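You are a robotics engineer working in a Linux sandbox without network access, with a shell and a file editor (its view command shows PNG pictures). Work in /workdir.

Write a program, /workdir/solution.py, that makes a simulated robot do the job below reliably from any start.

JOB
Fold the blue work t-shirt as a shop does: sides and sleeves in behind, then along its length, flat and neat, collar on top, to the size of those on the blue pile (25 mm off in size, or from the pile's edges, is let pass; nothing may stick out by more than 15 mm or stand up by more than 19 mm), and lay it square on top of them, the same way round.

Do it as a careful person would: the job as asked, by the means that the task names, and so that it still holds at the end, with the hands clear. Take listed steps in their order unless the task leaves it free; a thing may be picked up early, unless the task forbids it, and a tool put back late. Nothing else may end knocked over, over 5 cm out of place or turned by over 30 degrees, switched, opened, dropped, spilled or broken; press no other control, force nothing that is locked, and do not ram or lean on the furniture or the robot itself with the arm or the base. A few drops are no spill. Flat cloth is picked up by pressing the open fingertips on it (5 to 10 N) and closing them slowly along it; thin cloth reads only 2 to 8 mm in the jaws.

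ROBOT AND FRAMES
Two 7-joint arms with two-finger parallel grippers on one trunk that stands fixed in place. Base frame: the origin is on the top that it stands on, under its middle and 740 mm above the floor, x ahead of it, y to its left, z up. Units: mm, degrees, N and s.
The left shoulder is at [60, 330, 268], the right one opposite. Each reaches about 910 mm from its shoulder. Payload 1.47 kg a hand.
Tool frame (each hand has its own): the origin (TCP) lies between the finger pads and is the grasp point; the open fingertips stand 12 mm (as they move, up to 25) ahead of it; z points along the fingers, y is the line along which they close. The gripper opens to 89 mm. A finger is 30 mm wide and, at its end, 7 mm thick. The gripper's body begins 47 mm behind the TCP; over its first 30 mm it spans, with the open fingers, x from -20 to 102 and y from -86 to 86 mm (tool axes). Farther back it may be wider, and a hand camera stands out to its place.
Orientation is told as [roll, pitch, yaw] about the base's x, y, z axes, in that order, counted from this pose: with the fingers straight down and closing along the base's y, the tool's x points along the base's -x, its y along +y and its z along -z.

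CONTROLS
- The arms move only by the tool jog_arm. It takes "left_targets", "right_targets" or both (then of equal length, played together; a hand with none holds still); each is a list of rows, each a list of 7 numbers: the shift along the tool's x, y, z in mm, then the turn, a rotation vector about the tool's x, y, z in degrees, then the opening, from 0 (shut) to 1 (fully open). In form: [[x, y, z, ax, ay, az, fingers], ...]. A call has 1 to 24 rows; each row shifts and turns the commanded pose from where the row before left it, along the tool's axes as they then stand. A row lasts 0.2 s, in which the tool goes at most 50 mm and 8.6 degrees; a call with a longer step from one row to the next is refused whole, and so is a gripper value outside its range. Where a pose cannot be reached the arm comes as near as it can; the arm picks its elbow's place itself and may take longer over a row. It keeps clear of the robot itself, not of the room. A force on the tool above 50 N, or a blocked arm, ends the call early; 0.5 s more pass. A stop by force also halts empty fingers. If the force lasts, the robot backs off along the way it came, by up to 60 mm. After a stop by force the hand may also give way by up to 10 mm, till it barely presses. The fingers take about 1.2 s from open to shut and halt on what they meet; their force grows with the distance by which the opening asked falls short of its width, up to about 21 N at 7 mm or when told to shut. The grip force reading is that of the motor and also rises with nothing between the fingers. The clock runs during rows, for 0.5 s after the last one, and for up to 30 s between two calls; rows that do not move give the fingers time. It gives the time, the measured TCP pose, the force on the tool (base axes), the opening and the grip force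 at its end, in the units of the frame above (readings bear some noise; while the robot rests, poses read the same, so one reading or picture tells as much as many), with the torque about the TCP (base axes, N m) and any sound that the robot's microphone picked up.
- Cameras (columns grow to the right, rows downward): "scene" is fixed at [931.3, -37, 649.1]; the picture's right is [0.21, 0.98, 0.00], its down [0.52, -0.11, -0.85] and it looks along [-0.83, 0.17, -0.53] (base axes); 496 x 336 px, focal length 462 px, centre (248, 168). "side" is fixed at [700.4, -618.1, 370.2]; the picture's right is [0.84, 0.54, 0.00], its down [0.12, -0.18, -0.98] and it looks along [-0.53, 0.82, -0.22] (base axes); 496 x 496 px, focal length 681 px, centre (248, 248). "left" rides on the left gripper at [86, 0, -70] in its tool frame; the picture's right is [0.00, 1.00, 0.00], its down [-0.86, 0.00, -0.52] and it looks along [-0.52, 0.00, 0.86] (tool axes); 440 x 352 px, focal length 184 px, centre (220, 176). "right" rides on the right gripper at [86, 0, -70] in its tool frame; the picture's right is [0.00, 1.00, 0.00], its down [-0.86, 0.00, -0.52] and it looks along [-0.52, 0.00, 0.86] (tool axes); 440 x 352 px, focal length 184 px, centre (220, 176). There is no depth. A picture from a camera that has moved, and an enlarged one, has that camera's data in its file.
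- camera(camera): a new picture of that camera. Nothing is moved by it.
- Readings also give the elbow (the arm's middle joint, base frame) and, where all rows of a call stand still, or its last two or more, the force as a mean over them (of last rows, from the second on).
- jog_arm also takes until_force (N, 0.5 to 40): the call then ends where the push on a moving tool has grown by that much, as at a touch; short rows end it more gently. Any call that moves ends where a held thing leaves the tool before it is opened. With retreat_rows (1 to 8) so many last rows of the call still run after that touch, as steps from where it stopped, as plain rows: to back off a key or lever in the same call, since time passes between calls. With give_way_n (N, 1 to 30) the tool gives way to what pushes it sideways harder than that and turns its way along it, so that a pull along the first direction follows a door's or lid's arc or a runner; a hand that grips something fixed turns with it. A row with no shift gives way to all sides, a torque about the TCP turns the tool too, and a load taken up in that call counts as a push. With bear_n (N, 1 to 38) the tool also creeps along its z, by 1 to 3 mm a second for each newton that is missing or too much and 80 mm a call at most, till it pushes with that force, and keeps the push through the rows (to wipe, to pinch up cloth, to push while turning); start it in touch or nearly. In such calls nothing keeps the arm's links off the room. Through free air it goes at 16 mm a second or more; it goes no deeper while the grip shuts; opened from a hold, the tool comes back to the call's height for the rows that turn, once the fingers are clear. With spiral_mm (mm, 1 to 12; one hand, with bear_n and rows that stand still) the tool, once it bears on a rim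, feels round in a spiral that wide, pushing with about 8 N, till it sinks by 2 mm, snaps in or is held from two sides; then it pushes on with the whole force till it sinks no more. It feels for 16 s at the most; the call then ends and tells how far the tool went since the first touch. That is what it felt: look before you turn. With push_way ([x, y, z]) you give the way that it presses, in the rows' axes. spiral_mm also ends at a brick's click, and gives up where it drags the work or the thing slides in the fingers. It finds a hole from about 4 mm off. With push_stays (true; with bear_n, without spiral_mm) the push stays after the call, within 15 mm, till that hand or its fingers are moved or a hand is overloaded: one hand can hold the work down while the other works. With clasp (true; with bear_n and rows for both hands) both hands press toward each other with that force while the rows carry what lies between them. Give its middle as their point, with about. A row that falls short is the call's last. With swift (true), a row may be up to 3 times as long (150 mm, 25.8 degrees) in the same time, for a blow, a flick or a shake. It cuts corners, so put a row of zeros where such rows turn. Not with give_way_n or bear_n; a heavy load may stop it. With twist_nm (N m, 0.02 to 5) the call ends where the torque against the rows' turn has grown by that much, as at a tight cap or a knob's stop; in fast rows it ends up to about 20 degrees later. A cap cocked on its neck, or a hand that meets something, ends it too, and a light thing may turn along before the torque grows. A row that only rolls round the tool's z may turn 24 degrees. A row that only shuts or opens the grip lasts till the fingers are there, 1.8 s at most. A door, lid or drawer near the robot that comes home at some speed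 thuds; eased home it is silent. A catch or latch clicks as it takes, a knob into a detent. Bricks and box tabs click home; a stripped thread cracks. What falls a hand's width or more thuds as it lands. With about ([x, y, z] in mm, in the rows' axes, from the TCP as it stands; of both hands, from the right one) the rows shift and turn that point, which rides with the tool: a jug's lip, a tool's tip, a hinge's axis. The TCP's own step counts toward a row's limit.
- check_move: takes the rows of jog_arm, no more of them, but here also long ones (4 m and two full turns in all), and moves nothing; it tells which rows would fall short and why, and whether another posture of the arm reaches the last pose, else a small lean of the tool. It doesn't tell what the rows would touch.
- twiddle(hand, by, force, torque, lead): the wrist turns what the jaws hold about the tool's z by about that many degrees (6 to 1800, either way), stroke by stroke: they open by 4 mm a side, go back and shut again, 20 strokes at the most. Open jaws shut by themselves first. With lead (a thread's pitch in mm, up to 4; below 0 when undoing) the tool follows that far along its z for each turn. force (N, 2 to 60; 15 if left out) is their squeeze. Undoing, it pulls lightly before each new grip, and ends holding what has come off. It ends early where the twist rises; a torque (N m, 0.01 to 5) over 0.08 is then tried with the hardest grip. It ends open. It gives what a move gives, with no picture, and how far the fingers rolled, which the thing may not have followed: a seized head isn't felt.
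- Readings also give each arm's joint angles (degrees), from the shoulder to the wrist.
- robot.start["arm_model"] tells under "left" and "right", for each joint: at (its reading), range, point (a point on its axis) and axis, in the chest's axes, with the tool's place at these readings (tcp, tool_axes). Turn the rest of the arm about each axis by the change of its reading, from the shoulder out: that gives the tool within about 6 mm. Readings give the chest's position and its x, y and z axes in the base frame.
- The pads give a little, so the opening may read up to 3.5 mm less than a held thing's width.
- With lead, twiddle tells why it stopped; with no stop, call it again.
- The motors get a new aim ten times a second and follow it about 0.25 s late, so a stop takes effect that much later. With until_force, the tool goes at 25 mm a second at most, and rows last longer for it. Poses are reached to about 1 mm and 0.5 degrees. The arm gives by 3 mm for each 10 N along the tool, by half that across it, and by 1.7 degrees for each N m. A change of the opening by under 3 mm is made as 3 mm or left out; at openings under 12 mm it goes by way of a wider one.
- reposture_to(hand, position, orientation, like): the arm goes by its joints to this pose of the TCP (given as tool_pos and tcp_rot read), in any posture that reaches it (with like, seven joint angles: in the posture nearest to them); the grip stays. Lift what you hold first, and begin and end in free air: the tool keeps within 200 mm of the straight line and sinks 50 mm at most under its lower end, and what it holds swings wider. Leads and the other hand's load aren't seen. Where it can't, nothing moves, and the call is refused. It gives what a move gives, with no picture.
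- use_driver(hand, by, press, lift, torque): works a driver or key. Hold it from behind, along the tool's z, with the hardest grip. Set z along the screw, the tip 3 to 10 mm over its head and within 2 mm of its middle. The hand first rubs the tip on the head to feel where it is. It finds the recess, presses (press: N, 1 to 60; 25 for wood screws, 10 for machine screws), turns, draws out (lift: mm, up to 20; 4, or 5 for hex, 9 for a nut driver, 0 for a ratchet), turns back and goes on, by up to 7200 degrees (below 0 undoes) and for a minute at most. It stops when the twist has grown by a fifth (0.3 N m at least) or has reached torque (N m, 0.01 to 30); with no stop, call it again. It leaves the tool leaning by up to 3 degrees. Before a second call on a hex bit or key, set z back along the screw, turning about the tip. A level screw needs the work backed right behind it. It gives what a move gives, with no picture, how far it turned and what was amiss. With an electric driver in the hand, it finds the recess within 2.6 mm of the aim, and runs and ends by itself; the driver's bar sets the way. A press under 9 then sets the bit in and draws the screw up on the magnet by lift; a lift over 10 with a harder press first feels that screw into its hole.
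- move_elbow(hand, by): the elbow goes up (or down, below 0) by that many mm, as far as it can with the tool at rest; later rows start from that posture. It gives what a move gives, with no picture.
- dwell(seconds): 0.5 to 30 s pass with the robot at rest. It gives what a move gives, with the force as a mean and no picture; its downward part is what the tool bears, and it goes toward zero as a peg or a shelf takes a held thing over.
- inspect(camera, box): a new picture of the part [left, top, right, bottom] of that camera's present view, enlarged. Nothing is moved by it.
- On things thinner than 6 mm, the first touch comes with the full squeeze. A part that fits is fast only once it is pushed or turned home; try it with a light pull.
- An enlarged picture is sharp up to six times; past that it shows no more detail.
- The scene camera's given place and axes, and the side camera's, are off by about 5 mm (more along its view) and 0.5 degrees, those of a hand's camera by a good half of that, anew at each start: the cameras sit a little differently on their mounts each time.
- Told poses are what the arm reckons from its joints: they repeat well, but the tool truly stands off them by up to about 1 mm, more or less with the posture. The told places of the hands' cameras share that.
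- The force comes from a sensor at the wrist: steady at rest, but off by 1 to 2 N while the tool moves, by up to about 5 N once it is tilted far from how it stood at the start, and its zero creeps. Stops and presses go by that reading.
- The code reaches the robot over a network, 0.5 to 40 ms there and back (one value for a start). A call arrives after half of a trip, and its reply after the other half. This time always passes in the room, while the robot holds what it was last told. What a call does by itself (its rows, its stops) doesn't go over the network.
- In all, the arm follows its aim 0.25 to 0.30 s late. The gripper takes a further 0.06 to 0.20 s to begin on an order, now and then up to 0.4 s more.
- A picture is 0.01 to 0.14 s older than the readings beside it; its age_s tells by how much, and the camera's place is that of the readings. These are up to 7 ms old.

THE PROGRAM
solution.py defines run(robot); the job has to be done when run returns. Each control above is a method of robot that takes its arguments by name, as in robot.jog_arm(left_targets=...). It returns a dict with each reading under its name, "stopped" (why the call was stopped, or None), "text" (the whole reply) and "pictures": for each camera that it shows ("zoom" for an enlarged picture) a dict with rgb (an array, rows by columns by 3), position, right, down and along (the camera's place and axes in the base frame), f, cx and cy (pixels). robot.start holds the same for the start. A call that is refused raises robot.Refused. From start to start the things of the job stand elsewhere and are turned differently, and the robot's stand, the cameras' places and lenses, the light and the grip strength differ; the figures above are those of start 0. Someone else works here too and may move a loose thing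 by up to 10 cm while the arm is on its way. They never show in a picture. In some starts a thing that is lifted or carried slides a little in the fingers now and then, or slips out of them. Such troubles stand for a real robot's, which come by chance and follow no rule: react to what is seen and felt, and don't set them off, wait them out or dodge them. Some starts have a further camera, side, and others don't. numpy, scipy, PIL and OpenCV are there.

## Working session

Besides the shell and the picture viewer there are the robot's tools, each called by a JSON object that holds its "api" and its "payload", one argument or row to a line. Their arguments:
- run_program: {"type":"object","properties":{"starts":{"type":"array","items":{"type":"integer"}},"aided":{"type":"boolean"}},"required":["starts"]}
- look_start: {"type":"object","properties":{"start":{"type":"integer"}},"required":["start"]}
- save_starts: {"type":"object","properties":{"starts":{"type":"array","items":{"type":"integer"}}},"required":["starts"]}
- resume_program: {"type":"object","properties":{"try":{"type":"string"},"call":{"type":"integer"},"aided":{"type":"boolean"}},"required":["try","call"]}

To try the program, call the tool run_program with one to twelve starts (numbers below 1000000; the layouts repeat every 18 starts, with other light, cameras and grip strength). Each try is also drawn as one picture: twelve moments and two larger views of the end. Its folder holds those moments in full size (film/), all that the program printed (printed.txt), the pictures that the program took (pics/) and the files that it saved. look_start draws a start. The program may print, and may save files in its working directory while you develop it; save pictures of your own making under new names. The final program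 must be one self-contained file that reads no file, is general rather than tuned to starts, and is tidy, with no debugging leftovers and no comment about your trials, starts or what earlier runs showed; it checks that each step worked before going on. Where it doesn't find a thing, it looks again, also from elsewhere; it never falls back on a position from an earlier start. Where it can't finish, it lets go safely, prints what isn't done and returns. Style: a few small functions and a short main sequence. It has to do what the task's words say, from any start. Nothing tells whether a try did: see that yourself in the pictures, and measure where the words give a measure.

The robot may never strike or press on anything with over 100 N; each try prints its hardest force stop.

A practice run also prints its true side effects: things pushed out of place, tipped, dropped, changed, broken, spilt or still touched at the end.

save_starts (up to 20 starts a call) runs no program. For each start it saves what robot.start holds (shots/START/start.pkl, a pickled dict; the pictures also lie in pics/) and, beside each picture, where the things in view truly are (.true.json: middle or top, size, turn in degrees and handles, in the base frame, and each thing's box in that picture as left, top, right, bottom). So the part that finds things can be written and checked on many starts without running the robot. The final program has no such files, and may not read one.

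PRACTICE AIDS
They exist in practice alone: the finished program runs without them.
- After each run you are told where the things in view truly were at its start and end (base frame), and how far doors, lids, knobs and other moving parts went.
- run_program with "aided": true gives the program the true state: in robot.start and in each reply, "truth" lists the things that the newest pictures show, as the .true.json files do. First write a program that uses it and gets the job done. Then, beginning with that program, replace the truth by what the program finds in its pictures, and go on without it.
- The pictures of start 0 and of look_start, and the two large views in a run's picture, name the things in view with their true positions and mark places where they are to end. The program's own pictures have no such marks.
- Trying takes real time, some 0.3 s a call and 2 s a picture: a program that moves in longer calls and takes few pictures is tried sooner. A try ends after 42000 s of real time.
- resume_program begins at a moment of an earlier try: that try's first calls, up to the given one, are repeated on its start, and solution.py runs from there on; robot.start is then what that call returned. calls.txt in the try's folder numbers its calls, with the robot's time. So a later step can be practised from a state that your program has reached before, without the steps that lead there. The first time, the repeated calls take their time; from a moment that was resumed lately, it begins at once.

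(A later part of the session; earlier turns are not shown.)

```bash
cd /workdir/dev && cp final_033.py ../solution.py && for r in 44 45; do python3 me.py $r; done; python3 hm.py 44,45 end
```

```text
270  W293 [-162,131] L369 [-190,179] | -136/129 -141/127 -148/127 -160/130 -147/131 | fold -190 -190 -186 | (124,-176) (126,143) (-129,149) (-129,-182) (8,137) top 30
271  W299 [-158,141] L370 [-192,178] | -134/131 -138/132 -151/130 -156/141 -154/134 | fold -188 -192 -188 | (117,-179) (131,133) (-148,135) (-122,-181) (1,143) top 36
44/270 end top 30 med 26 p99 42  (-71,114,10) (37,107,9) (-79,61,15) (-19,91,6) (8,137,2)
45/271 end top 36 med 23 p99 35  (-89,116,2) (60,108,5) (-68,55,19) (-10,91,14) (1,143,2)
```

View /workdir/dev/o.png

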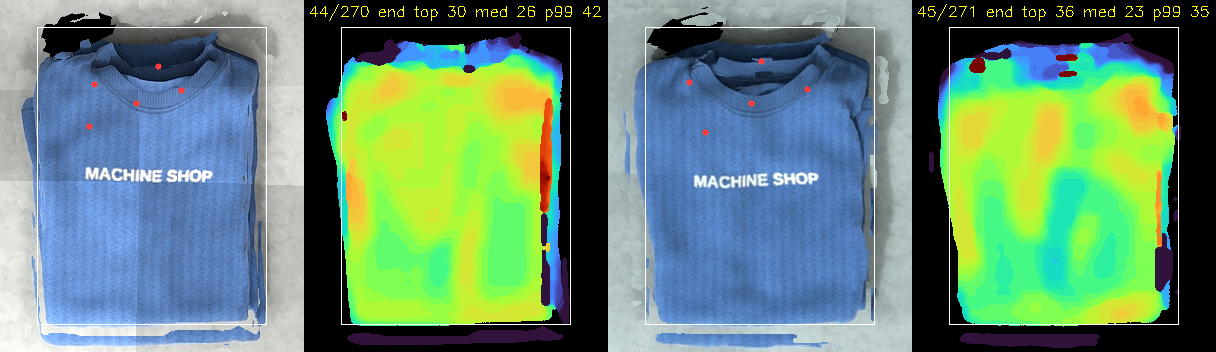

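```bash
cd /workdir && cmp solution.py runs/033_start281/solution.py && echo "solution.py is the version that ran 270-281"; python3 -c "import ast;ast.parse(open('solution.py').read())" && wc -l solution.py; grep -n "open(\|truth\|pickle\|imwrite\|print(" solution.py; python3 -m pyflakes solution.py 2>&1 | head
```

```text
solution.py is the version that ran 270-281
710 solution.py
321:def find_print(colours, mask):
353:        shirt = Shape(mask, *find_print(colours, mask))
683:    return np.array(pile.local(PLACES[mask])), *find_print(colours, mask)
703:            print(f"Not done: the shirt overhangs the pile's edge by {overhang:.0f} mm")
705:            print('Not done: the shirt does not lie face up and square with the pile')
708:        print('Not done:', trouble)
python3.13: No module named pyflakes
```

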